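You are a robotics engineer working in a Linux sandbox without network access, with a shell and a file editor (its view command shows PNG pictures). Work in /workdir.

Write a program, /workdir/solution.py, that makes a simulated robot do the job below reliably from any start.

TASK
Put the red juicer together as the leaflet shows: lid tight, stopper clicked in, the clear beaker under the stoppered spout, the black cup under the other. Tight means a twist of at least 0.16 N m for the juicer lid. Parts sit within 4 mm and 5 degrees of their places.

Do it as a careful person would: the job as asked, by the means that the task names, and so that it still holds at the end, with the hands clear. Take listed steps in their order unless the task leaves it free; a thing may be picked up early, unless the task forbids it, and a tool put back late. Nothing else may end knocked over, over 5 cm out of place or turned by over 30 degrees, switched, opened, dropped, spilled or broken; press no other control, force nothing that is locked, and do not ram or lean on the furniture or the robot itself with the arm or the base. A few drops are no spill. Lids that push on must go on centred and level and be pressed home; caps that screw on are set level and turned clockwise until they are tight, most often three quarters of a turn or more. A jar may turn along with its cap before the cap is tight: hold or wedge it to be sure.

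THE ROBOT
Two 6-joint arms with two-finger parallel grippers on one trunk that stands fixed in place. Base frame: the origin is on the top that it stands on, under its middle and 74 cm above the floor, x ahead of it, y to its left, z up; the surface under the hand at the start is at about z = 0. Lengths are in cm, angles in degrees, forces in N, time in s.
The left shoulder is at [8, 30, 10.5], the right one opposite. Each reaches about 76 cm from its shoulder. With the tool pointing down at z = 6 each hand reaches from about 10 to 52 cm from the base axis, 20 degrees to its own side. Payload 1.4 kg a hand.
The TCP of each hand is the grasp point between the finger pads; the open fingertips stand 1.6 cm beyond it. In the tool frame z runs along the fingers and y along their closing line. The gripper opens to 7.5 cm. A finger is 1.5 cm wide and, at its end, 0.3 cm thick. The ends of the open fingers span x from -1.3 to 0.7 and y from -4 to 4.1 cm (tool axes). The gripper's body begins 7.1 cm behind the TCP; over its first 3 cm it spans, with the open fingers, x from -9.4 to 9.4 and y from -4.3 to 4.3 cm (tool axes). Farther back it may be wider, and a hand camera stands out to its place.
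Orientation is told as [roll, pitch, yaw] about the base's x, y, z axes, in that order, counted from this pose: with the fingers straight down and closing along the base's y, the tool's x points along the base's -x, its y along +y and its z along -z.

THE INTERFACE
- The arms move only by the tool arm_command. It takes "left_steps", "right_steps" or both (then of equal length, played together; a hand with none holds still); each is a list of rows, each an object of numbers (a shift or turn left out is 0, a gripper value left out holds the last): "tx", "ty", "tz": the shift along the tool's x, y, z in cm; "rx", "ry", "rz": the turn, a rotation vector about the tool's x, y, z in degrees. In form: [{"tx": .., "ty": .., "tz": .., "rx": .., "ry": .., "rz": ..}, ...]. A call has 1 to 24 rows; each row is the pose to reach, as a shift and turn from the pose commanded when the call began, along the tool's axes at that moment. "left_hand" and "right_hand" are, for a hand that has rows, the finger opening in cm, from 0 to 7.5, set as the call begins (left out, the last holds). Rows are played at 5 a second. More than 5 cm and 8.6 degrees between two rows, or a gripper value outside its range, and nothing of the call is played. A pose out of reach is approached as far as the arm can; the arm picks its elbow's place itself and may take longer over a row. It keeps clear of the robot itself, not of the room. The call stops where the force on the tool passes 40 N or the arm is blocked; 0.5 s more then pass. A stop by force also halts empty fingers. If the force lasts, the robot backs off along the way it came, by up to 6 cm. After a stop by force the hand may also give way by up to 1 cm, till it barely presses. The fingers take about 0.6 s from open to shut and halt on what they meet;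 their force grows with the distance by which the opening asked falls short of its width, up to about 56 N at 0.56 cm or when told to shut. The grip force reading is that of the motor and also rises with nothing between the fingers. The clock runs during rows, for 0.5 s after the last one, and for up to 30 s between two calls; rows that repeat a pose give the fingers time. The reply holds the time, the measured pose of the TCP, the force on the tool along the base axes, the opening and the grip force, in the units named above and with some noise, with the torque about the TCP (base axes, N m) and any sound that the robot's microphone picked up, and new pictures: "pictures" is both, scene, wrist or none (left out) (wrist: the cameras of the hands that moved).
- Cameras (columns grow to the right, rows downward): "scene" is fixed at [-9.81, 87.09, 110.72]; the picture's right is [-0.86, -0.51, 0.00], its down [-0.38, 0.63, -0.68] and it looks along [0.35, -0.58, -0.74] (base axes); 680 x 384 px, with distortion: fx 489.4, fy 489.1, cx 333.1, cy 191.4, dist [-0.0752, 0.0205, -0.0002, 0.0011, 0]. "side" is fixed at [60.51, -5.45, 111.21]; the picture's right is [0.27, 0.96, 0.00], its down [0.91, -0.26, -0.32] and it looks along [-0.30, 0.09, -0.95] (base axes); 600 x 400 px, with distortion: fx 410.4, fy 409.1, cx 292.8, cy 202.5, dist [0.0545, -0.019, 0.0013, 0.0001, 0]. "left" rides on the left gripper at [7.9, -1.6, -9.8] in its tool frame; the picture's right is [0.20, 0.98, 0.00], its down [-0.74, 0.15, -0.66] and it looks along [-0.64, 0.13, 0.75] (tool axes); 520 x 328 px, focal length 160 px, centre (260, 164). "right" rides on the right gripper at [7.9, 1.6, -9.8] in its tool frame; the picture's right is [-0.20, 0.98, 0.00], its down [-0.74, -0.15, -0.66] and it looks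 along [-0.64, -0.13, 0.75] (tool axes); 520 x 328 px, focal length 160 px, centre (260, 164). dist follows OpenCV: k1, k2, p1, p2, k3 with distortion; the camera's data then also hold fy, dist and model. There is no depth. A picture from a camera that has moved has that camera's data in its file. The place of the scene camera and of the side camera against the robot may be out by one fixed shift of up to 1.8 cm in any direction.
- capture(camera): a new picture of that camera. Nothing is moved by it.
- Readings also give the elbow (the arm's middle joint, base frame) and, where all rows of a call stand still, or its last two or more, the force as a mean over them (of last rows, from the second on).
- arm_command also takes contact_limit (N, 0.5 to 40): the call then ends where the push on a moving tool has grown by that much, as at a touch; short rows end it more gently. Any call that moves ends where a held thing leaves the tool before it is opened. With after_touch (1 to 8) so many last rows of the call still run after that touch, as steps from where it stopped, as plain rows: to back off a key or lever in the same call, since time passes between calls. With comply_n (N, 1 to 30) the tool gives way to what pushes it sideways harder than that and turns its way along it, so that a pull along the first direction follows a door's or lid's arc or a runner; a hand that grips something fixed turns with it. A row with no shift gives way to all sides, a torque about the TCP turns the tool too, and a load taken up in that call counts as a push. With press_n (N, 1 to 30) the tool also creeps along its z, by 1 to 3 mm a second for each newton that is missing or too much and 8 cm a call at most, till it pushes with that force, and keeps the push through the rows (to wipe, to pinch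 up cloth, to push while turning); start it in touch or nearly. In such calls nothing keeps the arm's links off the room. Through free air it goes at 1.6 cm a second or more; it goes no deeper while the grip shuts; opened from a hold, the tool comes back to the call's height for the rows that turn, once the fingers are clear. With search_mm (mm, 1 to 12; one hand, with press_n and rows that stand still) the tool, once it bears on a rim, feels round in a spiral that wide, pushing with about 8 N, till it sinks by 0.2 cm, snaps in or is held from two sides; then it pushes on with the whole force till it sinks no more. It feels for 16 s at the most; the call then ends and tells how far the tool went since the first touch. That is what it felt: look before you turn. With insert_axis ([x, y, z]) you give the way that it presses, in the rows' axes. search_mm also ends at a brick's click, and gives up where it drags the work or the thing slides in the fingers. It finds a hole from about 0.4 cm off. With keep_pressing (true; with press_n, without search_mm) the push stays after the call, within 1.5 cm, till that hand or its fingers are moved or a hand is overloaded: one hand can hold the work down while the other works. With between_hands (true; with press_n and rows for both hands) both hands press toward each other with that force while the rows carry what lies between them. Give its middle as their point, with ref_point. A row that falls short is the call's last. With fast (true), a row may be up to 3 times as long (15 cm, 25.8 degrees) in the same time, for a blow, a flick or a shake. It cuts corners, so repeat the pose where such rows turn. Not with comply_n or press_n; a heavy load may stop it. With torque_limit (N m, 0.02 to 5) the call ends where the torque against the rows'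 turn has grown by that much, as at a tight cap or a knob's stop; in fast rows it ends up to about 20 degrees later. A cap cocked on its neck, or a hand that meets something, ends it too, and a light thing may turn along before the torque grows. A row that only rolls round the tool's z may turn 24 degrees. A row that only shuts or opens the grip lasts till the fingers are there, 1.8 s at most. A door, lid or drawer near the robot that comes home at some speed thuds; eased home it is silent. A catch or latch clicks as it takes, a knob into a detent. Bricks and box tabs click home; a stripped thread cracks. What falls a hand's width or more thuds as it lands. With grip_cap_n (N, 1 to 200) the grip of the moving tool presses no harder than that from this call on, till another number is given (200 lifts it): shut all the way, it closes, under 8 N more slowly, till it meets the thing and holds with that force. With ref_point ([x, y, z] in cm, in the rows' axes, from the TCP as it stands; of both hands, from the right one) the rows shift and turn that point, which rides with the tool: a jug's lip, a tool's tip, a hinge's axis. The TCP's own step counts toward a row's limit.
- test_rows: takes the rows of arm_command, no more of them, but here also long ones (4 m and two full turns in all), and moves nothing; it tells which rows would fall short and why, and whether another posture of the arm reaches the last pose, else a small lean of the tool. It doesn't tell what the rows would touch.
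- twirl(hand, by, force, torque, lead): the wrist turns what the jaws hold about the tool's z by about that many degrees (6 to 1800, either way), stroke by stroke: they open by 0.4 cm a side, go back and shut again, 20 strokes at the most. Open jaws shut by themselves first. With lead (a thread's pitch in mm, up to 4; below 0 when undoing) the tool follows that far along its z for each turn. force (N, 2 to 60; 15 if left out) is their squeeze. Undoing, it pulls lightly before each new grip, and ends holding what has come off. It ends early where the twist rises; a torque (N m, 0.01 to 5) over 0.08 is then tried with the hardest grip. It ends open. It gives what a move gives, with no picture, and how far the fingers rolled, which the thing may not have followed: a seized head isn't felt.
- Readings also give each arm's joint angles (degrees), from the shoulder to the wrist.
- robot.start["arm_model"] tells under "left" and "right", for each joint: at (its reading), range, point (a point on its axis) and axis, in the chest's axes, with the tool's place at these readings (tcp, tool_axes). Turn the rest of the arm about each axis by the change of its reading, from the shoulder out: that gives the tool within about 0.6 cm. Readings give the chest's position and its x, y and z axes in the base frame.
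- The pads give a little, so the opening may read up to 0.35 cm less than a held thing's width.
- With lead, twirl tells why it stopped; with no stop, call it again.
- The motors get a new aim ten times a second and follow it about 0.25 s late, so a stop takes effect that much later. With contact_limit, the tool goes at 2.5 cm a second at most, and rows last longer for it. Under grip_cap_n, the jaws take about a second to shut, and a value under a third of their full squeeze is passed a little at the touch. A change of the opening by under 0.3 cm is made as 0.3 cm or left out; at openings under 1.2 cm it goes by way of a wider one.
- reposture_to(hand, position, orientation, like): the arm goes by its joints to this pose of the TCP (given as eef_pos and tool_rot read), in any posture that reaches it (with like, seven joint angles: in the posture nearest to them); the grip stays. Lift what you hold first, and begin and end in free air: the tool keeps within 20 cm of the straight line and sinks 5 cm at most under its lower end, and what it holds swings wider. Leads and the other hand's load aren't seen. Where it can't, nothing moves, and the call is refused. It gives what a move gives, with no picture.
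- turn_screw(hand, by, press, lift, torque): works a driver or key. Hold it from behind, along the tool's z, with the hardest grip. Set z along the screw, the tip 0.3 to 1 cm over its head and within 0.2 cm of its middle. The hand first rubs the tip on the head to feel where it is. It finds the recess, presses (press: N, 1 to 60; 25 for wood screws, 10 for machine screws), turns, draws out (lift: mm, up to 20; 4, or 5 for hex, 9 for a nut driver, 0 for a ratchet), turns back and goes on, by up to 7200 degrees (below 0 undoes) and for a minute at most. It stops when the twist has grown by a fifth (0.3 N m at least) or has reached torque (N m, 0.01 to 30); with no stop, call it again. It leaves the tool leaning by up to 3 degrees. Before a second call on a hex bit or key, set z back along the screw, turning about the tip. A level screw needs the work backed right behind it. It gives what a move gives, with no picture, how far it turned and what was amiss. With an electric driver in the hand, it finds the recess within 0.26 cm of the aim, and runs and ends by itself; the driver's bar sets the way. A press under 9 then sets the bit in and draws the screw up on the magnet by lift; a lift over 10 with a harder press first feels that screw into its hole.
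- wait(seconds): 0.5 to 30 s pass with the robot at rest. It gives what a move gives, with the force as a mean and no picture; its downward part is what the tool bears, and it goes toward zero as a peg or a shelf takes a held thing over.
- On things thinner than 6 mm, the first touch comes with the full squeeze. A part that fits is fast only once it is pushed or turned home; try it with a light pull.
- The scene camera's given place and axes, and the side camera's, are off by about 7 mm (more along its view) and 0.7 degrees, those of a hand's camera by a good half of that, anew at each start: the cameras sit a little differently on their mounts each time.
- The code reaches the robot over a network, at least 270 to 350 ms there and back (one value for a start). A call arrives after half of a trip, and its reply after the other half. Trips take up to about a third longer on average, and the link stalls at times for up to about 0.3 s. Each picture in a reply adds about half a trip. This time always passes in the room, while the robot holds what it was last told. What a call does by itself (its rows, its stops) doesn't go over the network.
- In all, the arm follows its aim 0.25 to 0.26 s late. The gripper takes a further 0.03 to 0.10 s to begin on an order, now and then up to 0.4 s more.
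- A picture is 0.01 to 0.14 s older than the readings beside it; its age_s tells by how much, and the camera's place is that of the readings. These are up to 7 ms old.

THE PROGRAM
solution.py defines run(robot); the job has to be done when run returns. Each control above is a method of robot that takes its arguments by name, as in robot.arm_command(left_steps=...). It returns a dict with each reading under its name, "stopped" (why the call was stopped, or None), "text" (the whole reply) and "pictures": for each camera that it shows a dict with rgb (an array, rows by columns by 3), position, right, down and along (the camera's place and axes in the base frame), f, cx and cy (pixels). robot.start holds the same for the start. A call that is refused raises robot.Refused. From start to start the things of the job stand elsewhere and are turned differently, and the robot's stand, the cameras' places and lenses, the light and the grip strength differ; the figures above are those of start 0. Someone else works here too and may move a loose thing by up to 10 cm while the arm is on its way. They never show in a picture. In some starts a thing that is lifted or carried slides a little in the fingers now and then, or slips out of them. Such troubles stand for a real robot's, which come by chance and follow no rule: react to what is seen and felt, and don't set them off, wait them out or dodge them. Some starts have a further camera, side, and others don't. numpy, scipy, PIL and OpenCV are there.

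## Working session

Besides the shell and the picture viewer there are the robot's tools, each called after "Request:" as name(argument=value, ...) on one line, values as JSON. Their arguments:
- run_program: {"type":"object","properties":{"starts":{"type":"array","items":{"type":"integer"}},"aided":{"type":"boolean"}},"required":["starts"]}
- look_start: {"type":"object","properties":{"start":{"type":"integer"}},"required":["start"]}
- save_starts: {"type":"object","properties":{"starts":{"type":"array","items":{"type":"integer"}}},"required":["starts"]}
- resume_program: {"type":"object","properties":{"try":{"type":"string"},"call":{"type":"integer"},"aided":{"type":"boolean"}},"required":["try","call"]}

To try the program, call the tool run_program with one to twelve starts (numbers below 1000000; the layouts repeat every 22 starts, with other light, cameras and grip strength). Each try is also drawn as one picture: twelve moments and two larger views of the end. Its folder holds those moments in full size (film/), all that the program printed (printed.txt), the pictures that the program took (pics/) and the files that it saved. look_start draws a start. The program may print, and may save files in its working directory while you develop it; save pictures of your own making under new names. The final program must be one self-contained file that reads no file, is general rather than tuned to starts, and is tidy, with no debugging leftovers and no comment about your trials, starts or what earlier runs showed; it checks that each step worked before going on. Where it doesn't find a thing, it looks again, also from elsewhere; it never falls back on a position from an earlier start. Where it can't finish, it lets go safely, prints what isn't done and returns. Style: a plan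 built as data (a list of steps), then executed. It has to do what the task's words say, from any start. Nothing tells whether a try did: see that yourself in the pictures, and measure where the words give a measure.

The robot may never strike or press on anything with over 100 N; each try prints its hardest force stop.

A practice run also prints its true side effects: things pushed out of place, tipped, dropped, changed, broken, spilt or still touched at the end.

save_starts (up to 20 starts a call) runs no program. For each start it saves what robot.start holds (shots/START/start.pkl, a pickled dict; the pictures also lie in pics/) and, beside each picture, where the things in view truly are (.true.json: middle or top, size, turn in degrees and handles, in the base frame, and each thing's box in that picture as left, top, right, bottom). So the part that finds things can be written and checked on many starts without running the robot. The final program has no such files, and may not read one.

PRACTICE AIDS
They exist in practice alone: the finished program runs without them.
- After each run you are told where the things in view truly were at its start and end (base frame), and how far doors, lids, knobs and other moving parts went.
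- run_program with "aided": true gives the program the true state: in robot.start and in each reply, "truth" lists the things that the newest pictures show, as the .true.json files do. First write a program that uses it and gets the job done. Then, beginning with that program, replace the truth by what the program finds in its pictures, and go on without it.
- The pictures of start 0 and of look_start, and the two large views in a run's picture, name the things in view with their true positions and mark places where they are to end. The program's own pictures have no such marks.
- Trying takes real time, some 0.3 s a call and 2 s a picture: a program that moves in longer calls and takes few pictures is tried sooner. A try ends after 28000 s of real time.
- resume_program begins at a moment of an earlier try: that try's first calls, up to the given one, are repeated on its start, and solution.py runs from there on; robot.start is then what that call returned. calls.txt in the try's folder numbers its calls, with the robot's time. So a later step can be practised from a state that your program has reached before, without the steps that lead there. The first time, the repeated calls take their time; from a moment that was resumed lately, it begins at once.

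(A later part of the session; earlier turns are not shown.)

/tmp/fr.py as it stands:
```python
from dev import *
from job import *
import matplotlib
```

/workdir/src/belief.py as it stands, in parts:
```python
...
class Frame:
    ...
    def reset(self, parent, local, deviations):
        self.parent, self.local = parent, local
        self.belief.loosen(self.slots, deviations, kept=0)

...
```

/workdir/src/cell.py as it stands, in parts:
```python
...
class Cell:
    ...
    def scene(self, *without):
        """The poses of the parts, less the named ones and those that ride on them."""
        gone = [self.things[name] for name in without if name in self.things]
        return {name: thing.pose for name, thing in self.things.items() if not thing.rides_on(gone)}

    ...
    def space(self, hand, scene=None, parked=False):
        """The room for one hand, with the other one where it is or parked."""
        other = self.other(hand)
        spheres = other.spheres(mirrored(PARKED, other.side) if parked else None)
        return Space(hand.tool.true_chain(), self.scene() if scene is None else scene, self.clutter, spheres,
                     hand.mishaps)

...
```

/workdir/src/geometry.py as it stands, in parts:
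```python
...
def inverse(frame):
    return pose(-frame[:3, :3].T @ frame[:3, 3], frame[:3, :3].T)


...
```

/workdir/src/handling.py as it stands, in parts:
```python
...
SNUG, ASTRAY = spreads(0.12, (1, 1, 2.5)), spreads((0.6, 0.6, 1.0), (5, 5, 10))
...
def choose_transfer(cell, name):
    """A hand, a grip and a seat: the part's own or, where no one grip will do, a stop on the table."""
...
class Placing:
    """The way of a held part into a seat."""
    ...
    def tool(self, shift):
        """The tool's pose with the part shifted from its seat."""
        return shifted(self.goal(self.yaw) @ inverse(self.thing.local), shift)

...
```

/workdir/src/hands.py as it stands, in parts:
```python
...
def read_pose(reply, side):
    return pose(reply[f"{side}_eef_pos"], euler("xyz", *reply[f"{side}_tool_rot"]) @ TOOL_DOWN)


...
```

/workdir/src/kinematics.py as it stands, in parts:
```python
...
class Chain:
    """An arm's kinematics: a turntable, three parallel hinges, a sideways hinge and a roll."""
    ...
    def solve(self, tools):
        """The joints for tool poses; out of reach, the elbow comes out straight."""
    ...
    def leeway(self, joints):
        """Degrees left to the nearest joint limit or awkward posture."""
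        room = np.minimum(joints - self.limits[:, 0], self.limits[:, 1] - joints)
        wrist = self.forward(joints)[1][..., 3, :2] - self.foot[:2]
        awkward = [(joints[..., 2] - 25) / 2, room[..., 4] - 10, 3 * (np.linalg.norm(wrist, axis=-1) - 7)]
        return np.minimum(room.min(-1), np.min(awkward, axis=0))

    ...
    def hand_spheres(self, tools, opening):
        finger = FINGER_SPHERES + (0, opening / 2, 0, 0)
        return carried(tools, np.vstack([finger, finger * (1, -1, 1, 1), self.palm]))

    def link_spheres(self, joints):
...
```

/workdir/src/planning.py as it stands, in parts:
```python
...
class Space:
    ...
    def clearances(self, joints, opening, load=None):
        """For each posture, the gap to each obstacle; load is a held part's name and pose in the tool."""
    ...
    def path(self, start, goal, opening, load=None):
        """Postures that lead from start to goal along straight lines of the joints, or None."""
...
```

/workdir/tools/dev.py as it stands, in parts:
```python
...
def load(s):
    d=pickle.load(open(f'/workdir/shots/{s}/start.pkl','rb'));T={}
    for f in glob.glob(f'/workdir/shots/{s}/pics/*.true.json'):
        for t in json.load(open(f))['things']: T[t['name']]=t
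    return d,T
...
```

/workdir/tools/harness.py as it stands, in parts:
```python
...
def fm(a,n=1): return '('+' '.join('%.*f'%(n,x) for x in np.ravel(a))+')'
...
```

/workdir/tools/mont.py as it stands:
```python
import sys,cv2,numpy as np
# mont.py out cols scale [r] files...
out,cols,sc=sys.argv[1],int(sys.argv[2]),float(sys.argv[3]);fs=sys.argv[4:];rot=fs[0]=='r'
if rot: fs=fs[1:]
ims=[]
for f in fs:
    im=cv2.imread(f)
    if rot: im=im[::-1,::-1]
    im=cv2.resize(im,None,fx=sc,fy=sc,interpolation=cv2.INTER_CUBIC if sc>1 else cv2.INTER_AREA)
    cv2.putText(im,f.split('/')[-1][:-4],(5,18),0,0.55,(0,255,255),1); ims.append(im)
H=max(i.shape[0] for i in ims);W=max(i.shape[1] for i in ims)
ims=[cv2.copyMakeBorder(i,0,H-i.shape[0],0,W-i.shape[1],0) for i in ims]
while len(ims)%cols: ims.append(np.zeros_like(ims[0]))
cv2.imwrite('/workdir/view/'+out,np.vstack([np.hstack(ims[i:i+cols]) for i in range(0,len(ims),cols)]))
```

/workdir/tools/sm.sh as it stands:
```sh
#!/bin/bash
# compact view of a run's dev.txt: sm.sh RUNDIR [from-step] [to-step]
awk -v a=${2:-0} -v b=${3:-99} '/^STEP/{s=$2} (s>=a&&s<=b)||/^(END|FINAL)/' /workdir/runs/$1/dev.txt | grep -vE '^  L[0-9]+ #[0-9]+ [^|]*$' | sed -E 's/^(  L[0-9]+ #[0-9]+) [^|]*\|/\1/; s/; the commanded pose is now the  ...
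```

```bash
cd /workdir && cat tools/feas.py | head -60; cat tools/fr.py | head -40; sed -n 1,60p src/belief.py
```

```text
from dev import *
from job import *
import handling
class R: pass
def truth_cell(k):
    d,T=load(k);r=R();r.start=d;c=Cell(r)
    for n,F in true_poses(T.values()).items(): c.put(n,None,F,spreads(.05,.5))
    c.clutter=cKDTree(true_clutter(T.values()))
    for h in c.hands: h.tool.errors[:]=0;h.tool.reading=h.tool.chain.forward(mirrored(PARKED,h.side))[0]
    return c
o=''
def fake(c,n,h,g,st):
    global o
    o+=' %s:%s%.0f%s'%(n[:3],h.side[0],180-tilt_of(g),'' if st.on else '>(%.0f,%.0f)'%tuple(st.local[:2,3]));c.put(n,st.support,st.pose(c.scene()),SNUG)
import job
def play(c,first=1):
    global o
    handling.transfer=job.transfer=fake;Cell.review=lambda c:None;t0=time.process_time();o=''
    try:
        if first<=1:
            t=best_turn(c);o+=' turn %d t%.0f'%(t,time.process_time()-t0)
            while abs(t)>5:
                sw=swept_by_base(c.pose_of('base'),t)
                for n in in_the_way(c,sw): put_aside(c,n,sw)
                h,g,s=with_room(c,partial(post_stroke,angle=t),c.pose_of('base')[None,:3,3]);o+=' %s%.0f'%(h.side[0],s);t-=s;c.put('base',None,c.pose_of('base')@standing(yaw=s),SNUG)
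        for n in SEATS:
            fit(c,n)
            if n=='lid' and first<=7:
                h,g,s=best_stroke(c,'lid',np.concatenate([COLLAR.poses(HEADINGS,tilt) for tilt in range(45,81,5)]),7.5,-90);o+=' [%s%.0f/%.0f]'%(h.side[0],180-tilt_of(g),s)
            if n=='stopper': h,g=with_room(c,best_pinch,c.pose_of('stopper')[None,:3,3]);o+=' [%s]'%h.side[0]
    except Failure as e: o+=' FAIL '+str(e)
    return o+' t%.0f'%(time.process_time()-t0)
if __name__=='__main__':
  for a in sys.argv[1:]:
    if ':' in a:
        import harness;run,k=a.split(':');c=pickle.load(open('/workdir/runs/%s/ck%s.pkl'%(run,k),'rb'));harness.C=c
        for h in c.hands: h.__dict__.setdefault('mishaps',[])
        print(a,play(c,int(k)),flush=True)
    else:
        c=truth_cell(int(a))
        print(a,play(c) if len(c.things)==11 else 'missing',flush=True)
from dev import *
from job import *
import harness
def series(run,side):
    L=pickle.load(open(f'/workdir/runs/{run}/log.pkl','rb'));st=pickle.load(open(f'/workdir/runs/{run}/ck0.pkl','rb')).robot.start
    ch=Chain(side,st);aim=read_pose(st,side);out=[];prev=ch.solve(aim);k=0
    for n,m,kw,r in L:
        if m!='arm_command' or side+'_steps' not in kw: continue
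        rows=np.array([[x[a] for a in('tx','ty','tz','rx','ry','rz')] for x in kw[side+'_steps']]);P=aim@pose(rows[:,:3],rotation(np.radians(rows[:,3:])))
        rd=read_pose(r,side)
        if r['stopped'] or any('reach' in x for x in r):
            aim=rd;k+=1;out.append(None)
            continue
        Q=ch.solve(np.concatenate([aim[None],P]));aim=P[-1];q=ch.solve(rd)
        out.append(dict(n=n,Q=Q,q=q,dq=q-prev,k=k,F=r[side+'_force'],w=r[side+'_grip_width'],jq=ch.joints(r[side+'_joint angles']),lag=(aim-rd)[:3,3]));prev=q
    return ch,out
if __name__=='__main__':
    ch,S=series(sys.argv[1],sys.argv[2])
    for s in S[int(sys.argv[3]):int(sys.argv[4])]:
        if s: print(s['n'],len(s['Q'])-1,'dcmd',harness.fm(s['Q'][-1]-s['Q'][0]),'dq',harness.fm(s['dq']),'lag',harness.fm(s['Q'][-1]-s['q'],2),harness.fm(s['lag']))
import copy
from scipy.linalg import block_diag
from planning import *
# --- cut ---

# ----------------------------------------------------------------------------------------
# What is known of every pose, as one Kalman filter.  The arms' readings are off by some
# degrees, so their errors are estimated along with the cameras' mounts and the parts' places.
# ----------------------------------------------------------------------------------------

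STANDING = (1, 1, 0.01, 0.01, 0.01, 1)      # scales the doubt about a thing that rests on the table


class Belief:
    """The joint covariance of small corrections to all its members."""

    def __init__(self):
        self.members, self.covariance = [], np.zeros((0, 0))

    def enrol(self, member, deviations):
        member.slots = np.arange(len(deviations)) + len(self.covariance)
        self.members.append(member)
        self.covariance = block_diag(self.covariance, np.diag(deviations ** 2))

    def loosen(self, slots, deviations, kept=1.0):
        """Keep only a share of what is known about some corrections, and add fresh doubt."""
        self.covariance[slots] *= kept
        self.covariance[:, slots] *= kept
        self.covariance[slots, slots] += np.square(deviations)

    def doubt(self, jacobian):
        return jacobian @ self.covariance @ jacobian.T

    def update(self, jacobian, prior, twist, posterior=None):
        """Take in that a twist with the prior covariance came out as given, with the posterior."""
        gain = self.covariance @ jacobian.T @ np.linalg.inv(prior)
        for member in self.members:
            member.correct(gain[member.slots] @ twist)
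        if posterior is not None:
            self.covariance -= gain @ (prior - posterior) @ gain.T
            self.covariance = (self.covariance + self.covariance.T) / 2


class Frame:
    """An uncertain pose that rides on a parent: a tool, another frame, or None for the room."""

    def __init__(self, belief, parent, local, deviations):
        self.belief, self.parent, self.local = belief, parent, local
        belief.enrol(self, deviations)

    @property
    def pose(self):
        return self.parent.pose @ self.local if self.parent else self.local

    def jacobian(self):
        """How the corrections move this frame, as twists about the room's origin."""
        result = self.parent.jacobian() if self.parent else np.zeros((6, len(self.belief.covariance)))
        result[:, self.slots] = adjoint(self.pose)
        return result
```

```bash
cd /workdir && tools/py tools/fr.py 021_start12 left 0 2000 | awk '$1>=380 && $1<=425' | cut -c1-190
```

```text
382 15 dcmd (-18.7 22.6 -30.5 41.8 5.7 -124.5) dq (-18.8 22.5 -30.6 42.1 5.5 -124.7) lag (-0.14 -0.12 -0.15 0.07 -0.07 0.26) (-0.0 0.0 0.1)
384 6 dcmd (-0.1 -1.7 12.5 -10.7 0.2 0.0) dq (-0.3 -1.5 11.8 -10.3 -0.0 -0.1) lag (0.09 -0.30 0.50 -0.32 0.10 0.34) (-0.0 -0.1 -0.2)
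386 5 dcmd (0.4 0.5 7.1 -7.1 0.1 -0.4) dq (0.5 0.2 7.2 -7.1 0.0 0.0) lag (-0.03 -0.05 0.44 -0.28 0.16 -0.10) (-0.1 -0.0 -0.2)
387 2 dcmd (0.0 0.0 0.0 0.0 0.0 0.0) dq (-0.1 -0.1 0.1 -0.0 0.1 0.0) lag (0.06 0.01 0.30 -0.28 0.07 -0.11) (-0.0 -0.0 -0.1)
388 5 dcmd (0.1 -0.2 -6.7 6.8 0.0 0.2) dq (-0.0 0.0 -6.2 6.6 0.1 -0.1) lag (0.21 -0.23 -0.17 -0.12 -0.01 0.18) (0.1 -0.0 0.2)
390 9 dcmd (40.3 4.9 6.2 -39.4 19.8 41.1) dq (40.8 5.2 6.4 -40.0 20.1 41.6) lag (-0.27 -0.53 -0.36 0.57 -0.33 -0.25) (-0.1 0.1 0.4)
392 7 dcmd (7.6 -2.4 1.5 -1.8 4.7 6.3) dq (7.4 -2.3 1.0 -0.7 4.8 5.8) lag (-0.09 -0.56 0.16 -0.60 -0.39 0.27) (0.1 -0.1 0.3)
393 1 dcmd (0.2 0.1 0.3 -1.1 -0.1 0.5) dq (0.5 -0.1 0.4 -1.3 0.1 0.7) lag (-0.32 -0.36 0.08 -0.37 -0.59 -0.01) (0.1 0.0 0.3)
394 1 dcmd (-0.2 0.2 -0.1 0.2 -0.2 -0.3) dq (-0.3 0.1 0.2 -0.0 -0.3 -0.2) lag (-0.23 -0.26 -0.19 -0.09 -0.47 -0.06) (0.1 0.0 0.3)
395 3 dcmd (0.1 0.6 1.9 -2.4 0.1 -0.0) dq (0.1 0.0 1.7 -2.2 -0.3 -0.0) lag (-0.28 0.33 0.06 -0.32 -0.09 -0.10) (0.1 0.1 -0.1)
396 3 dcmd (-0.0 1.0 1.4 -1.7 0.4 -0.0) dq (-0.5 0.6 0.5 -2.1 -0.4 -0.1) lag (0.18 0.71 0.95 0.03 0.65 -0.08) (-0.4 0.0 -1.1)
397 2 dcmd (-0.4 -1.0 -1.1 -0.1 -1.1 0.1) dq (-0.0 -0.0 -0.1 -0.0 -0.2 0.1) lag (-0.21 -0.22 -0.08 -0.07 -0.30 -0.10) (0.0 0.0 0.2)
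398 2 dcmd (0.0 0.0 0.0 0.0 0.0 0.0) dq (0.0 0.0 -0.0 0.1 -0.1 -0.1) lag (-0.26 -0.25 -0.04 -0.14 -0.16 -0.05) (0.1 0.1 0.2)
399 7 dcmd (-12.1 -12.8 -6.7 24.1 -8.6 -9.7) dq (-12.3 -12.6 -6.6 23.9 -8.8 -9.8) lag (-0.02 -0.46 -0.10 0.08 0.04 0.10) (-0.0 -0.0 0.2)
403 7 dcmd (-0.8 32.1 -33.1 27.0 -14.9 -35.3) dq (-1.0 31.6 -33.1 27.1 -14.6 -35.3) lag (0.12 0.05 -0.04 0.07 -0.23 0.02) (0.0 -0.1 0.0)
405 7 dcmd (8.2 0.7 14.8 -23.2 2.6 10.8) dq (8.1 0.6 14.3 -22.7 2.3 10.6) lag (0.22 0.23 0.46 -0.41 -0.01 0.20) (-0.0 -0.1 -0.3)
407 5 dcmd (0.3 1.3 6.4 -7.3 0.4 0.1) dq (0.0 1.6 6.2 -6.9 0.2 0.2) lag (0.46 -0.07 0.60 -0.75 0.15 0.14) (-0.0 -0.2 -0.2)
408 1 dcmd (0.3 -0.4 0.2 -0.4 0.2 0.1) dq (0.2 -0.0 0.1 -0.3 -0.0 -0.2) lag (0.58 -0.44 0.66 -0.88 0.31 0.41) (-0.0 -0.3 -0.1)
409 1 dcmd (0.1 -0.4 0.1 -0.1 0.2 0.3) dq (0.1 -0.1 0.3 -0.6 0.1 0.2) lag (0.57 -0.69 0.39 -0.37 0.40 0.49) (-0.1 -0.3 0.1)
410 1 dcmd (-0.0 -0.3 -0.3 0.5 0.1 0.1) dq (0.1 -0.3 -0.1 0.3 -0.1 -0.0) lag (0.49 -0.68 0.21 -0.11 0.55 0.62) (-0.1 -0.2 0.2)
411 2 dcmd (0.0 0.0 0.0 0.0 0.0 0.0) dq (0.2 -0.6 0.2 -0.0 0.1 0.8) lag (0.26 -0.07 -0.04 -0.07 0.46 -0.17) (0.1 -0.0 0.0)
412 3 dcmd (0.0 -0.4 -1.5 1.9 0.0 0.0) dq (0.1 -0.2 -1.0 1.6 0.6 -0.1) lag (0.18 -0.24 -0.50 0.15 -0.08 -0.09) (0.1 -0.1 0.4)
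413 3 dcmd (-0.1 -0.2 -0.5 0.2 -0.6 0.1) dq (0.1 -0.1 -0.6 0.4 -0.0 -0.3) lag (-0.07 -0.34 -0.41 -0.04 -0.61 0.27) (0.1 -0.1 0.5)
415 10 dcmd (-2.7 -20.8 17.8 -16.1 21.2 38.6) dq (-3.3 -20.7 17.3 -15.5 20.1 38.2) lag (0.50 -0.45 0.15 -0.62 0.49 0.63) (0.1 -0.1 0.2)
417 7 dcmd (9.9 -2.2 2.2 -3.0 8.8 7.4) dq (10.1 -2.7 2.1 -2.4 9.4 7.6) lag (0.27 0.03 0.29 -1.15 -0.08 0.42) (0.2 -0.2 0.1)
418 1 dcmd (-0.2 0.2 0.1 -0.5 -0.7 -0.1) dq (-0.4 0.3 0.0 -0.4 -0.9 -0.0) lag (0.42 -0.06 0.39 -1.26 0.10 0.36) (0.2 -0.2 0.1)
419 3 dcmd (0.2 0.4 2.1 -2.6 0.2 -0.1) dq (0.4 0.3 1.8 -2.4 0.3 0.1) lag (0.15 0.03 0.68 -1.47 -0.02 0.22) (0.2 -0.1 -0.1)
420 3 dcmd (-0.3 0.5 2.0 -2.4 -0.1 -0.1) dq (-0.5 0.0 1.3 -3.5 -0.8 -0.1) lag (0.38 0.56 1.34 -0.37 0.69 0.21) (-0.4 -0.1 -1.2)
421 2 dcmd (0.1 -0.5 -1.0 -0.9 -0.6 0.2) dq (0.4 -0.1 0.2 -0.6 0.1 0.3) lag (0.06 0.15 0.19 -0.71 0.06 0.10) (0.1 -0.0 -0.0)
422 2 dcmd (0.0 0.0 0.0 0.0 0.0 0.0) dq (-0.1 0.0 0.1 -0.4 -0.2 -0.1) lag (0.16 0.11 0.10 -0.31 0.26 0.17) (0.1 -0.0 -0.1)
423 8 dcmd (-9.0 -15.6 -5.9 23.6 -6.8 -6.3) dq (-8.8 -15.2 -5.6 23.0 -6.6 -6.2) lag (-0.10 -0.27 -0.24 0.26 -0.02 0.12) (-0.1 0.0 0.2)
```

View /workdir/runs/021_start11/film.png

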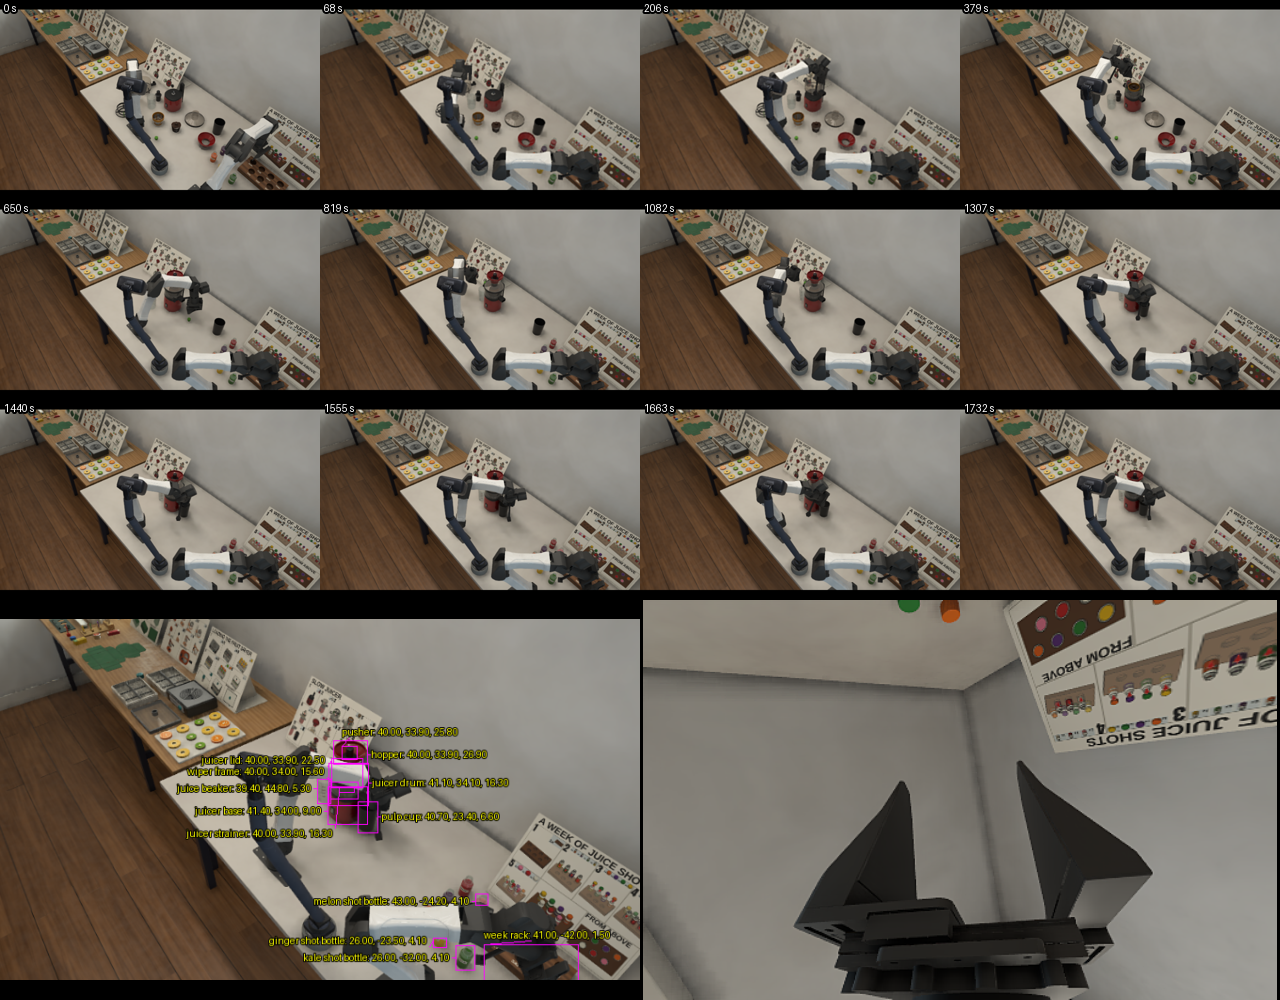

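```bash
cd /workdir && tools/sm.sh 021_start11 11 12 | tail -62 | grep -vE 'squeeze' | cut -c1-130; ls runs/021_start11/film | head -20
```

```text
  find #755 cup True (35.8 22.2)
Could not stand the cup under the other spout: the cup has been moved.
 let_go #755
 transfer #757 cup left tilt40 from (36 22 -0) to base
  L206 #766 cup true(11.8 -4.8 2.2) t1 err(-0.2 -0.1 0.2) t2
  L207 #768 cup true(13.8 0.3 1.0) t2 err(-0.0 -0.2 0.2) t1
  lower #773 h-0.07 floor-1.2 off (0.52 -0.06) F (0 -0 7)
 transfer #779 cup left tilt45 from (41 23 -0) to base
  L213 #788 cup true(11.0 0.9 0.9) t0 err(-0.2 0.0 0.1) t0
  L214 #790 cup true(13.8 0.1 0.9) t1 err(-0.0 -0.2 0.1) t0
  lower #796 h-0.01 floor-1.2 off (0.63 -0.25) F (0 -1 5)
 transfer #802 cup left tilt45 from (42 23 0) to base
  L220 #814 cup true(11.1 1.2 0.6) t1 err(-0.1 -0.1 0.2) t1
  L221 #816 cup true(13.8 0.3 0.9) t2 err(-0.0 -0.1 0.2) t1
  lower #822 h0.04 floor-1.2 off (0.70 0.06) F (1 0 5)
 transfer #828 cup left tilt45 from (42 23 0) to base
  L227 #840 cup true(10.8 1.2 0.5) t2 err(-0.0 -0.1 0.2) t1
  L228 #842 cup true(13.8 0.2 1.0) t2 err(-0.1 -0.1 0.2) t1
  lower #847 h0.02 floor-1.2 off (0.67 -0.11) F (-0 0 5)
Could not stand the cup under the other spout: the cup does not sit right.
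 let_go #851
 transfer #853 cup left tilt45 from (42 23 0) to base
  L234 #865 cup true(10.6 1.3 0.6) t2 err(0.0 -0.1 0.2) t1
  L235 #867 cup true(14.3 0.2 0.8) t3 err(-0.1 -0.1 0.3) t2
  lower #871 h-0.13 floor-1.2 off (0.38 -0.06) F (1 -2 7)
 transfer #877 cup left tilt30 from (41 23 0) to base
  L241 #886 cup true(10.8 0.9 0.8) t1 err(-0.1 -0.1 0.1) t2
  L242 #888 cup true(13.6 0.2 0.6) t2 err(-0.1 -0.1 0.2) t1
  lower #892 h-0.02 floor-1.2 off (0.37 -0.19) F (-3 1 5)
 transfer #898 cup left tilt45 from (41 23 -0) to base
  L248 #910 cup true(10.9 0.9 0.9) t1 err(-0.1 -0.0 0.2) t1
  L249 #912 cup true(13.7 0.2 0.7) t2 err(0.0 -0.2 0.2) t0
  lower #917 h-0.01 floor-1.2 off (0.38 -0.18) F (1 -3 5)
 transfer #923 cup left tilt45 from (41 23 -0) to base
  L255 #933 cup true(10.9 0.8 0.9) t0 err(-0.1 -0.1 0.0) t0
  L256 #935 cup true(14.1 0.0 0.7) t1 err(-0.1 -0.0 0.1) t1
  lower #940 h-0.08 floor-1.2 off (0.90 -0.12) F (-2 0 2)
Could not stand the cup under the other spout: the cup does not sit right.
 let_go #944
 transfer #946 cup left tilt45 from (42 23 0) to base
  L262 #955 cup true(10.9 1.3 0.5) t2 err(-0.1 -0.0 0.2) t1
  L263 #957 cup true(13.8 0.1 0.7) t2 err(0.0 -0.1 0.1) t1
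  lower #963 h-0.07 floor-1.2 off (0.35 0.26) F (-0 -1 5)
 transfer #969 cup left tilt50 from (41 23 0) to base
  L269 #980 cup true(10.5 0.7 0.8) t1 err(-0.1 -0.0 0.1) t1
Could not stand the cup under the other spout: the left hand has no free way.
 let_go #980
Could not let go: the left hand has no free way.
 let_go #983
Could not let go: the left hand has no free way.
FINAL dru0.16 wip0.03 str0.10 aug0.03 lid0.23 hop0.23 pus0.23 sto0.21 !!bea(0.0 -0.6 0.0)y0 t0 !!cup(-0.2 0.7 1.2)y0 t1
END GAVE UP at 12 stand the cup under the other spout call 987 sim1728 real2500 cpu247 MB396
00_0s.png
01_68s.png
02_206s.png
03_379s.png
04_650s.png
05_819s.png
06_1082s.png
07_1307s.png
08_1440s.png
09_1555s.png
10_1663s.png
11_1732s.png
```

```bash
cd /workdir
cat > tools/nw.py <<'E'
# replay a 'no free way' : nw.py RUN step call name
from dev import *
from job import *
import harness
from harness import fm
run,k,call,name=sys.argv[1],int(sys.argv[2]),int(sys.argv[3]),sys.argv[4]
c=pickle.load(open(f'/workdir/runs/{run}/ck{k}.pkl','rb'));harness.C=c
L={n:(m,kw,r) for n,m,kw,r in pickle.load(open(f'/workdir/runs/{run}/log.pkl','rb'))}
def at(n):
    while 'left_eef_pos' not in L[n][2]: n-=1
    for h in c.hands: h.tool.reading=read_pose(L[n][2],h.side);h.opening=L[n][2][h.side+'_grip_width']
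h,g,seat=choose_transfer(c,name);at(call)
c.things[name].reset(h.tool,inverse(g),SNUG);h.load=name
P=Placing(c,h,seat);sp=c.space(h,c.scene(name));load=(name,c.things[name].local)
ends=np.array([h.joints,sp.chain.solve(P.tool(P.way))]);print(fm(ends[0],0),fm(ends[1],0),sp.chain.leeway(ends))
print(['table','robot','column','clutter']+list(sp.parts));print(np.round(sp.clearances(ends,h.opening,load),1))
J=np.linspace(*ends,12);print(np.round(np.c_[sp.clearances(J,h.opening,load).min(1),sp.clearances(J,h.opening,load).argmin(1),sp.chain.leeway(J)],1).T)
t=time.time();r=sp.path(*ends,h.opening,load);print(None if r is None else np.round(r),time.time()-t)
E
tools/py tools/nw.py 021_start0 2 38 drum; tools/py tools/nw.py 021_start12 10 298 stopper
tools/py - <<'E'
from dev import *
for run,a,b in (('021_start6',218,244),('021_start12',203,225)):
  for n,m,kw,r in pickle.load(open(f'/workdir/runs/{run}/log.pkl','rb')):
    if a<=n<=b and m=='arm_command':
        s='left' if 'left_steps' in kw else 'right'
        print(n,len(kw[s+'_steps']),r[s+'_tool_rot'],r[s+'_eef_pos'],r[s+'_force'],r[s+'_moment'],r[s+'_grip_width'],kw.get('torque_limit',''))
E
```

```text
(-18 -14 139 2 57 -22) (31 16 73 31 81 -6) [36.1  24.21]
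['table', 'robot', 'column', 'clutter', 'hopper', 'lid', 'base', 'pusher', 'auger', 'wiper', 'strainer', 'cup', 'beaker', 'stopper']
[[2.6 3.  3.  0.8 3.  3.  3.  3.  3.  3.  3.  3.  3.  3. ]
 [3.  3.  3.  2.7 3.  3.  1.1 3.  3.  3.  3.  3.  3.  3. ]]
[[ 0.8 -0.6 -0.4 -0.9 -1.2 -1.4 -0.4  0.8  0.1  1.   0.5  1.1]
 [ 3.   3.   3.   3.   3.   3.   3.   6.   6.   6.   6.   6. ]
 [36.1 42.1 48.  48.1 45.1 42.1 39.1 36.2 33.2 30.2 27.2 24.2]]
[[-18. -14. 139.   2.  57. -22.]
 [-18. -17. 130.  15.  57. -22.]
 [  2. -13.  86.  24.  74. -23.]
 [ 31.  16.  73.  31.  81.  -6.]] 2.845015048980713
(71 37 80 32 49 -46) (-9 -11 104 67 43 -63) [27.66 23.83]
['table', 'robot', 'column', 'clutter', 'hopper', 'lid', 'base', 'pusher', 'auger', 'wiper', 'strainer', 'drum', 'cup', 'beaker']
[[2.1 2.3 3.  3.  3.  3.  3.  3.  3.  3.  3.  3.  3.  3. ]
 [3.  3.  3.  3.  2.6 0.7 3.  3.  3.  3.  3.  0.9 3.  3. ]]
[[ 2.1  3.   3.   2.4 -1.2 -2.5 -3.  -3.1 -2.6 -1.3 -0.8  0.7]
 [ 0.   0.   0.  11.  11.   4.   4.   7.   4.   4.   4.   5. ]
 [27.7 28.7 29.8 30.8 31.9 31.4 30.9 30.4 29.9 29.4 27.1 23.8]]
None 9.360756397247314
218 5 [-1.1, -71.0, 80.5] [42.88, -1.47, 24.91] [3.5, 0.3, 1.7] [-0.05, 0.02, -0.02] 7.5 
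219 1 [-0.6, -71.6, 80.0] [42.76, -1.42, 25.4] [0.8, 1.3, 0.1] [-0.01, -0.05, 0.01] 7.5 
220 1 [-2.5, -71.7, 81.8] [42.82, -1.49, 25.5] [1.5, 0.0, 0.4] [0.0, 0.02, 0.01] 7.5 
221 2 [-5.8, -71.9, 84.2] [43.16, -1.51, 25.57] [2.0, 0.4, 0.1] [-0.01, -0.06, 0.0] 5.67 
222 16 [-7.0, -72.3, 82.7] [43.32, -1.68, 25.61] [-2.0, 0.1, 0.5] [-0.02, 0.01, -0.12] 5.6 0.3
223 2 [-6.6, -72.2, 80.4] [43.2, -1.57, 25.62] [1.6, 0.2, 0.9] [0.02, 0.08, 0.04] 5.6 
224 2 [-7.3, -72.3, 78.9] [43.07, -1.56, 25.63] [2.1, 0.4, 0.3] [-0.03, 0.15, 0.13] 5.6 
225 2 [-8.3, -72.4, 77.2] [43.04, -1.51, 25.65] [1.9, 0.4, -0.6] [0.02, 0.03, 0.1] 5.58 
226 2 [-9.0, -72.7, 75.1] [43.04, -1.48, 25.69] [-0.3, -1.9, 0.1] [-0.02, -0.12, 0.05] 5.55 
227 2 [-8.3, -72.6, 71.1] [43.01, -1.43, 25.79] [1.0, -0.7, 1.4] [-0.07, -0.02, 0.07] 5.55 
228 2 [-8.3, -72.3, 67.9] [43.06, -1.4, 25.83] [0.4, 0.1, 1.9] [0.03, 0.01, 0.07] 5.55 
229 2 [-7.4, -72.5, 63.7] [43.08, -1.45, 25.85] [0.7, 0.5, 1.2] [-0.01, -0.04, 0.06] 5.55 
230 2 [-7.3, -72.4, 63.7] [43.04, -1.46, 25.58] [1.2, 0.5, 0.2] [0.01, 0.01, 0.02] 7.5 
231 5 [-3.1, -72.0, 81.6] [42.55, -1.34, 25.65] [-2.4, -0.3, -1.5] [0.0, -0.03, -0.04] 7.5 
232 1 [-2.4, -71.6, 81.8] [42.72, -1.59, 25.5] [-2.4, 0.1, -1.8] [0.01, -0.03, -0.07] 7.5 
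233 1 [-3.4, -72.0, 82.9] [42.72, -1.51, 25.67] [-2.3, -0.1, -0.6] [-0.05, 0.05, -0.06] 7.5 
234 1 [-3.2, -71.4, 82.7] [42.66, -1.58, 25.41] [-2.4, -0.4, -1.4] [0.02, 0.0, 0.01] 7.5 
235 2 [-6.0, -71.6, 84.8] [43.11, -1.59, 25.52] [0.6, 0.8, 0.3] [0.0, 0.07, -0.03] 5.65 
236 16 [-8.0, -72.4, 79.4] [43.08, -1.55, 25.58] [-2.1, -0.1, -1.6] [-0.01, -0.06, 0.04] 5.65 0.3
237 2 [-7.2, -72.6, 76.8] [43.05, -1.49, 25.59] [1.4, 0.0, 1.4] [0.01, 0.06, 0.13] 5.65 
238 2 [-7.3, -72.3, 73.0] [43.02, -1.48, 25.68] [2.6, 0.1, 0.5] [0.04, -0.05, 0.0] 5.65 
239 2 [-6.3, -72.3, 69.2] [43.03, -1.5, 25.61] [1.6, -0.1, -0.1] [0.01, 0.0, 0.05] 5.65 
240 2 [-7.3, -72.2, 67.8] [43.0, -1.46, 25.58] [2.1, 0.9, 0.9] [0.01, 0.08, 0.19] 5.65 
241 2 [-6.7, -72.2, 63.9] [43.02, -1.43, 25.59] [-0.1, -0.7, 1.6] [-0.02, 0.03, 0.15] 5.65 
242 2 [-8.0, -72.2, 62.7] [42.97, -1.39, 25.61] [0.9, 0.3, -0.7] [0.04, -0.02, 0.15] 5.65 
243 2 [-9.2, -72.2, 61.6] [42.9, -1.36, 25.64] [0.9, -2.0, -0.5] [-0.01, -0.05, 0.53] 5.65 
244 2 [-7.7, -72.2, 59.1] [43.04, -1.48, 25.6] [0.3, -0.4, -0.1] [0.02, -0.05, 0.06] 7.5 
203 1 [-13.9, -58.0, 30.4] [36.8, 13.7, 25.55] [-0.3, 1.0, -1.1] [-0.02, -0.02, -0.02] 7.5 
204 2 [-14.8, -58.0, 31.5] [36.81, 13.67, 25.61] [-0.1, 0.0, -1.0] [0.03, -0.04, 0.0] 5.67 
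205 16 [-2.9, -64.2, -57.9] [36.32, 14.42, 26.49] [-2.3, -0.4, -3.5] [-0.18, 0.1, -0.06] 5.67 0.3
206 2 [-2.4, -64.2, -58.3] [36.33, 14.52, 26.48] [-0.2, -0.7, 0.3] [-0.01, 0.03, 0.0] 7.48 
207 16 [-13.7, -59.5, 29.8] [36.81, 13.97, 25.41] [-0.3, 2.3, -1.4] [0.01, -0.01, -0.02] 7.48 
208 1 [-13.8, -58.9, 30.6] [36.62, 13.66, 25.51] [-0.4, 1.3, -1.6] [-0.03, 0.01, -0.02] 7.48 
209 2 [-13.3, -58.9, 30.4] [36.67, 13.68, 25.48] [0.1, 1.0, 0.2] [-0.08, -0.04, -0.01] 5.59 
210 16 [-1.2, -64.1, -58.9] [36.41, 14.38, 26.35] [-3.7, -1.5, -1.5] [-0.02, -0.14, 0.07] 5.59 0.3
211 2 [-1.1, -64.3, -59.3] [36.53, 14.31, 26.49] [0.0, -0.7, -0.6] [-0.02, 0.01, -0.03] 7.48 
212 16 [-13.5, -58.7, 29.7] [36.6, 13.8, 25.43] [0.4, 2.2, -2.8] [-0.05, 0.01, -0.02] 7.48 
213 1 [-13.7, -58.6, 30.3] [36.69, 13.82, 25.49] [-1.1, 2.6, -0.4] [0.0, 0.01, 0.0] 7.48 
214 1 [-13.6, -58.6, 30.2] [36.67, 13.64, 25.43] [0.0, 0.7, -0.1] [0.01, 0.0, -0.03] 7.48 
215 2 [-13.8, -59.0, 30.8] [36.66, 13.63, 25.45] [-0.2, 1.0, 0.9] [-0.01, 0.02, 0.0] 5.71 
216 16 [-1.7, -64.1, -58.6] [36.4, 14.46, 26.34] [-2.4, -0.4, -2.6] [0.01, 0.06, 0.09] 5.71 0.3
217 2 [-1.1, -64.2, -59.4] [36.35, 14.38, 26.37] [-0.8, -0.3, -0.6] [-0.01, 0.02, 0.05] 7.5 
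218 16 [-14.4, -58.8, 30.7] [36.79, 13.73, 25.4] [-1.3, 3.6, -2.5] [-0.05, -0.03, -0.03] 7.5 
219 1 [-13.7, -58.8, 30.2] [36.77, 13.64, 25.39] [0.4, 0.5, -0.5] [0.0, -0.01, -0.01] 7.5 
220 1 [-13.5, -58.8, 30.1] [36.73, 13.73, 25.49] [-0.4, 1.8, -2.6] [-0.05, -0.04, 0.01] 7.5 
221 2 [-13.6, -58.7, 30.3] [36.67, 13.64, 25.48] [0.0, -0.2, -0.3] [0.04, 0.01, 0.0] 5.59 
222 16 [-10.7, -63.3, -12.0] [36.43, 14.08, 26.44] [-0.1, -0.3, 0.0] [0.07, -0.01, 0.0] 5.54 0.3
223 2 [-11.5, -63.3, -13.0] [36.52, 14.24, 26.53] [-0.7, -1.5, -0.2] [0.06, -0.03, 0.45] 5.54 
224 2 [-12.2, -63.3, -14.9] [36.52, 14.21, 26.56] [-0.3, -1.3, 1.1] [0.14, 0.07, 0.5] 5.56 
225 2 [-11.5, -63.4, -16.6] [36.46, 14.16, 26.56] [-0.7, -0.8, 0.2] [-0.05, -0.02, 0.01] 7.46 
```

```bash
cd /workdir && cat > tools/ko.py <<'E'
# list 'would meet' refusals with my model's gaps
from dev import *
from job import *
import harness
from harness import fm
for run in sys.argv[1:]:
  st=pickle.load(open(f'/workdir/runs/{run}/ck0.pkl','rb')).robot.start;ch={s:Chain(s,st) for s in SIDES}
  for n,m,kw,r in pickle.load(open(f'/workdir/runs/{run}/log.pkl','rb')):
    for k,v in r.items():
        if 'out of reach' in k and 'meet' in str(v):
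            s=k.split()[0];c=ch[s];T=read_pose(r,s);q=c.solve(T);H=c.hand_spheres(T,r[s+'_grip_width']);Lk=c.link_spheres(q)
            def g(a,b): D=cdist(a[:,:3],b[:,:3])-a[:,3:]-b[:,3];i,j=np.unravel_index(D.argmin(),D.shape);return '%.1f %s'%(D.min(),fm(a[i]))
            print(run[4:],n,s,fm(T[:3,3]),'q',fm(q,0),'| hand-mast',g(H,MAST_SPHERES),'| hand-col',g(H,c.column),'| link-mast',g(Lk,MAST_SPHERES),'| hand-upper',g(H,Lk[:4]),str(v)[-30:])
E
tools/py tools/ko.py 021_start11 021_start{0,1,3,4,6,9,12} | cut -c1-260
```

```text
start11 302 left (11.6 17.9 5.9) q (18 -29 148 77 41 -110) | hand-mast 14.5 (8.9 17.9 5.2 0.1) | hand-col 1.5 (11.8 24.4 11.9 1.8) | link-mast 22.5 (-0.5 32.0 32.5 6.5) | hand-upper 2.9 (11.8 24.4 11.9 1.8) ort by 0.8 cm and 0.0 degrees)
start11 303 left (11.6 17.9 5.9) q (18 -29 148 77 41 -110) | hand-mast 14.5 (8.9 17.9 5.2 0.1) | hand-col 1.5 (11.8 24.4 11.9 1.8) | link-mast 22.5 (-0.5 32.0 32.5 6.5) | hand-upper 2.9 (11.8 24.4 11.9 1.8) ort by 2.9 cm and 0.0 degrees)
start11 304 left (11.6 17.9 5.9) q (18 -29 148 77 41 -110) | hand-mast 14.5 (8.9 17.9 5.2 0.1) | hand-col 1.5 (11.8 24.4 11.9 1.8) | link-mast 22.5 (-0.5 32.0 32.5 6.5) | hand-upper 2.9 (11.8 24.4 11.9 1.8) ort by 2.9 cm and 0.0 degrees)
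start11 305 left (11.6 17.9 5.9) q (18 -29 148 77 41 -110) | hand-mast 14.5 (8.9 17.9 5.2 0.1) | hand-col 1.5 (11.8 24.4 11.9 1.8) | link-mast 22.5 (-0.5 32.0 32.5 6.5) | hand-upper 2.9 (11.8 24.4 11.9 1.8) ort by 2.9 cm and 0.0 degrees)
start11 308 left (10.8 18.0 6.2) q (112 -38 149 73 136 90) | hand-mast 12.1 (5.6 15.4 9.3 0.4) | hand-col 1.3 (7.0 22.5 12.8 1.8) | link-mast 9.9 (0.6 16.7 20.6 4.2) | hand-upper 2.6 (7.0 22.5 12.8 1.8) ort by 0.3 cm and 5.0 degrees)
start11 310 left (10.8 18.0 6.2) q (112 -38 149 73 136 90) | hand-mast 12.1 (5.6 15.4 9.2 0.4) | hand-col 1.3 (7.0 22.5 12.8 1.8) | link-mast 9.9 (0.6 16.7 20.6 4.2) | hand-upper 2.6 (7.0 22.5 12.8 1.8) ort by 0.4 cm and 4.0 degrees)
start11 312 left (10.8 18.0 6.2) q (112 -38 149 73 136 90) | hand-mast 12.1 (5.6 15.4 9.2 0.4) | hand-col 1.3 (7.0 22.5 12.8 1.8) | link-mast 9.9 (0.6 16.7 20.5 4.2) | hand-upper 2.6 (7.0 22.5 12.8 1.8) ort by 0.4 cm and 4.0 degrees)
start11 313 left (10.8 18.0 6.2) q (112 -38 149 73 136 90) | hand-mast 12.1 (5.6 15.4 9.2 0.4) | hand-col 1.3 (7.0 22.5 12.8 1.8) | link-mast 9.9 (0.6 16.7 20.5 4.2) | hand-upper 2.6 (7.0 22.5 12.8 1.8) ort by 3.3 cm and 5.0 degrees)
start11 314 left (10.8 18.0 6.2) q (112 -38 149 73 136 90) | hand-mast 12.1 (5.6 15.4 9.2 0.4) | hand-col 1.3 (7.0 22.5 12.8 1.8) | link-mast 9.9 (0.6 16.7 20.5 4.2) | hand-upper 2.6 (7.0 22.5 12.8 1.8) ort by 3.3 cm and 5.0 degrees)
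start11 315 left (10.8 18.0 6.2) q (112 -38 149 73 136 90) | hand-mast 12.1 (5.6 15.4 9.2 0.4) | hand-col 1.3 (7.0 22.5 12.8 1.8) | link-mast 9.9 (0.6 16.7 20.5 4.2) | hand-upper 2.6 (7.0 22.5 12.8 1.8) ort by 3.2 cm and 5.0 degrees)
start11 318 left (10.8 18.0 6.2) q (112 -38 149 73 136 90) | hand-mast 12.1 (5.6 15.4 9.2 0.4) | hand-col 1.3 (7.0 22.5 12.8 1.8) | link-mast 9.9 (0.6 16.7 20.5 4.2) | hand-upper 2.6 (7.0 22.5 12.8 1.8) ort by 0.8 cm and 7.0 degrees)
```

```bash
cd /workdir && grep -E "^  L4[0-9]|inspected" runs/021_start4/dev.txt | cut -c1-140 | tail -14; tools/py tools/mont.py view/a.png 2 0.9 runs/021_start4/ov_0{40,41,42,43,45,47}.jpg
```

```text
  inspected #141 wip true(0.1 0.1 13.1) y0 t0 err(-0.1 -0.0 -0.0) y0 t0
  inspected #174 str true(0.4 0.0 13.1) t0 err(-0.3 -0.0 -0.0) t0
  L40 #188 dru59 aug77 str76 | aug true(0.5 -0.1 21.7) t0 err(0.1 0.2 0.2) t1
  L41 #287 dru41 bas7 wip36 str2
  L42 #294 dru73 bas66 wip49 str44 lid100 aug56 hop55
  L43 #294 
  L44 #294 
  inspected #294 aug true(-0.1 0.0 13.1) t0 err(0.1 0.1 0.9) t1
  L45 #296 bas27 dru91 lid86 cup99 hop77 bea94 pus100 sto100
  L46 #296 bas63 dru67 lid100 wip44 bea95 cup99 hop86 str66 pus100 aug23 sto100
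  L47 #299 dru84 wip67 str54 aug34
  L48 #301 dru78 bas64 wip66 str51 aug15
  L49 #307 dru36 str46 aug38 | aug true(-0.2 -0.2 19.7) t2 err(0.1 0.0 1.2) t1
  inspected #364 aug true(-0.1 0.0 13.1) t0 err(-0.3 -0.4 1.9) t3
```

View /workdir/view/a.png

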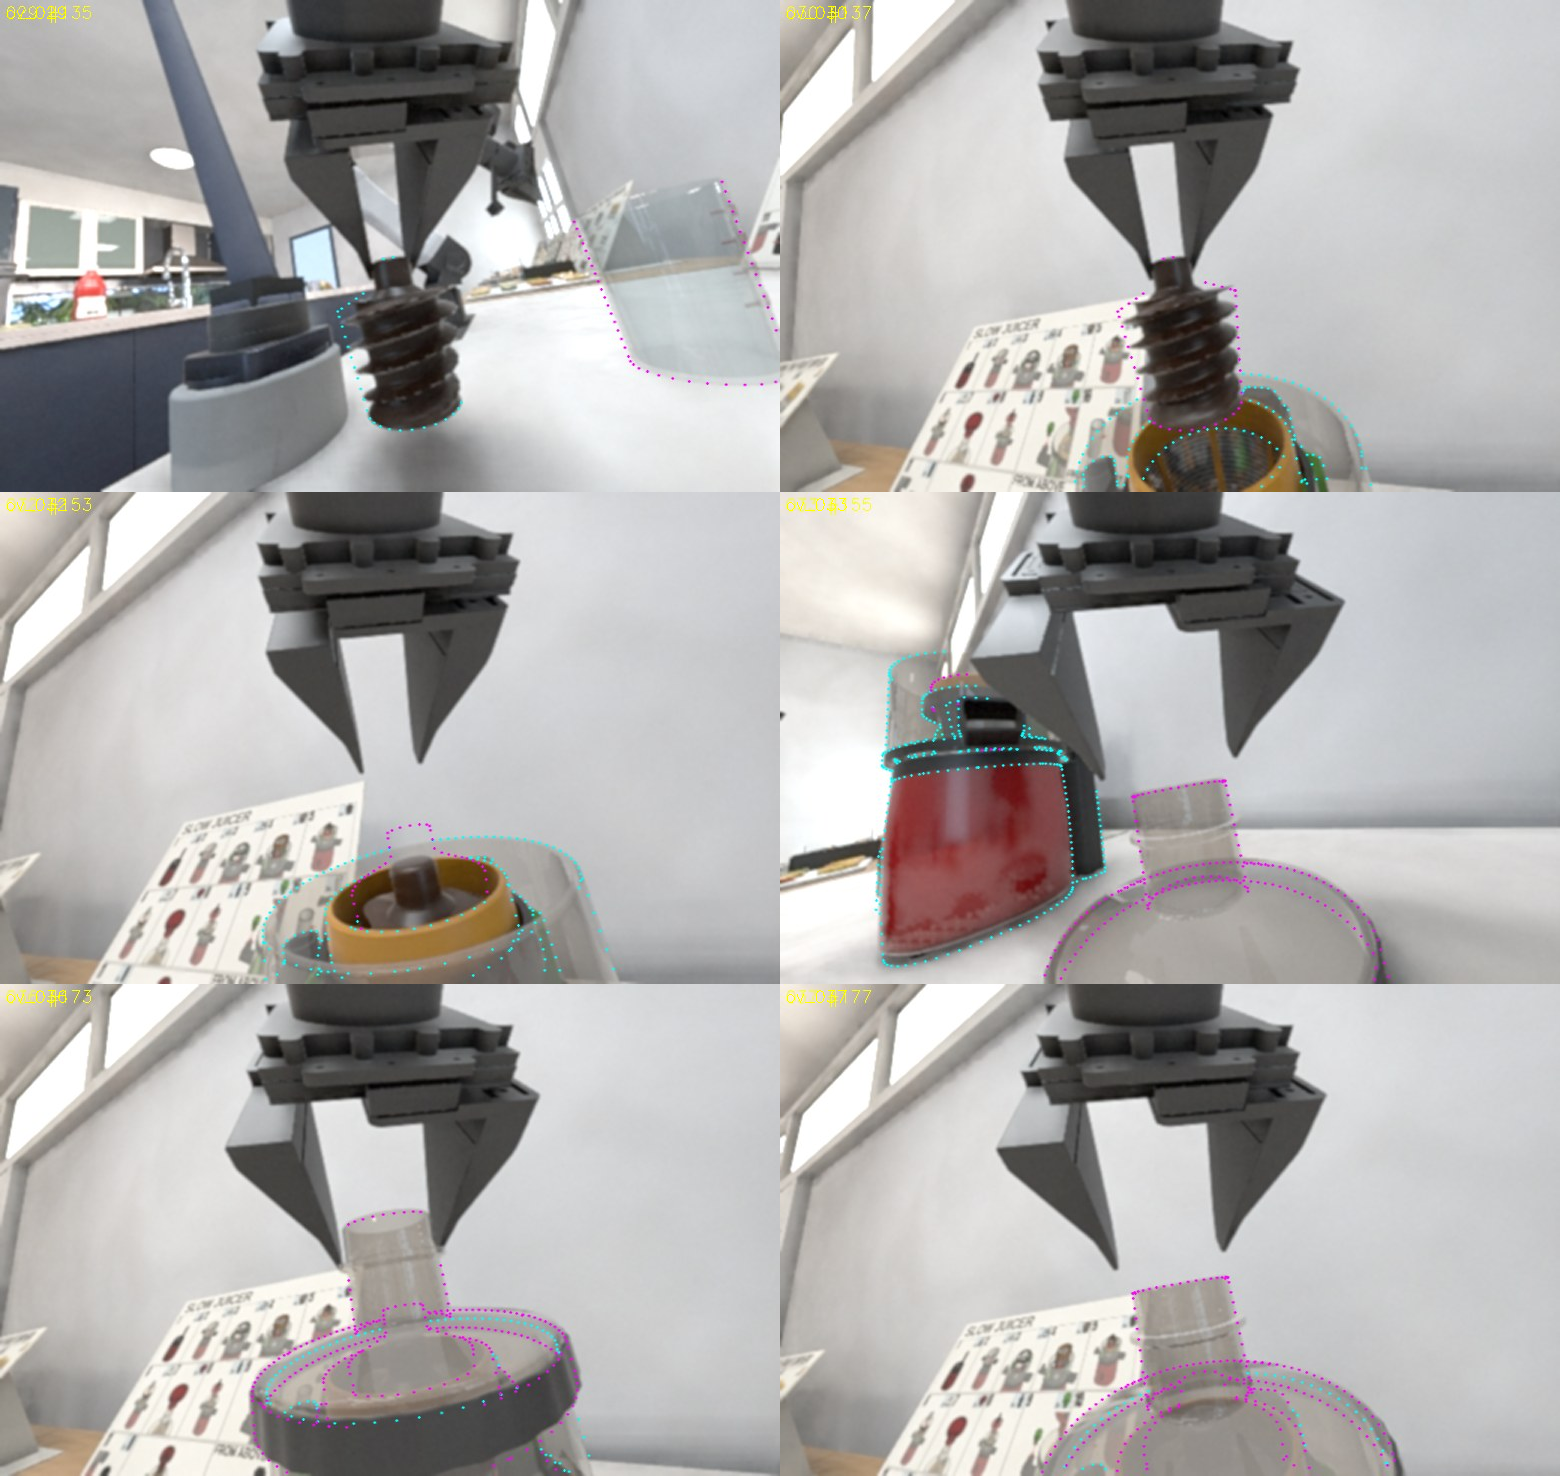

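```bash
cd /workdir && cat tools/mont.py; ls -lt view | head -3; ls view/view 2>/dev/null
```

```text
import sys,cv2,numpy as np
# mont.py out cols scale [r] files...
out,cols,sc=sys.argv[1],int(sys.argv[2]),float(sys.argv[3]);fs=sys.argv[4:];rot=fs[0]=='r'
if rot: fs=fs[1:]
ims=[]
for f in fs:
    im=cv2.imread(f)
    if rot: im=im[::-1,::-1]
    im=cv2.resize(im,None,fx=sc,fy=sc,interpolation=cv2.INTER_CUBIC if sc>1 else cv2.INTER_AREA)
    cv2.putText(im,f.split('/')[-1][:-4],(5,18),0,0.55,(0,255,255),1); ims.append(im)
H=max(i.shape[0] for i in ims);W=max(i.shape[1] for i in ims)
ims=[cv2.copyMakeBorder(i,0,H-i.shape[0],0,W-i.shape[1],0) for i in ims]
while len(ims)%cols: ims.append(np.zeros_like(ims[0]))
cv2.imwrite('/workdir/view/'+out,np.vstack([np.hstack(ims[i:i+cols]) for i in range(0,len(ims),cols)]))
total 17884
-rw-r--r-- 1 agent agent  148200 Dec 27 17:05 map.png
-rw-r--r-- 1 agent agent 2230762 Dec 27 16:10 a.png
```

```bash
cd /workdir; tools/py tools/mont.py a.png 2 0.75 runs/021_start4/ov_0{40,41,42,47}.jpg
```

```text
(no output)
```

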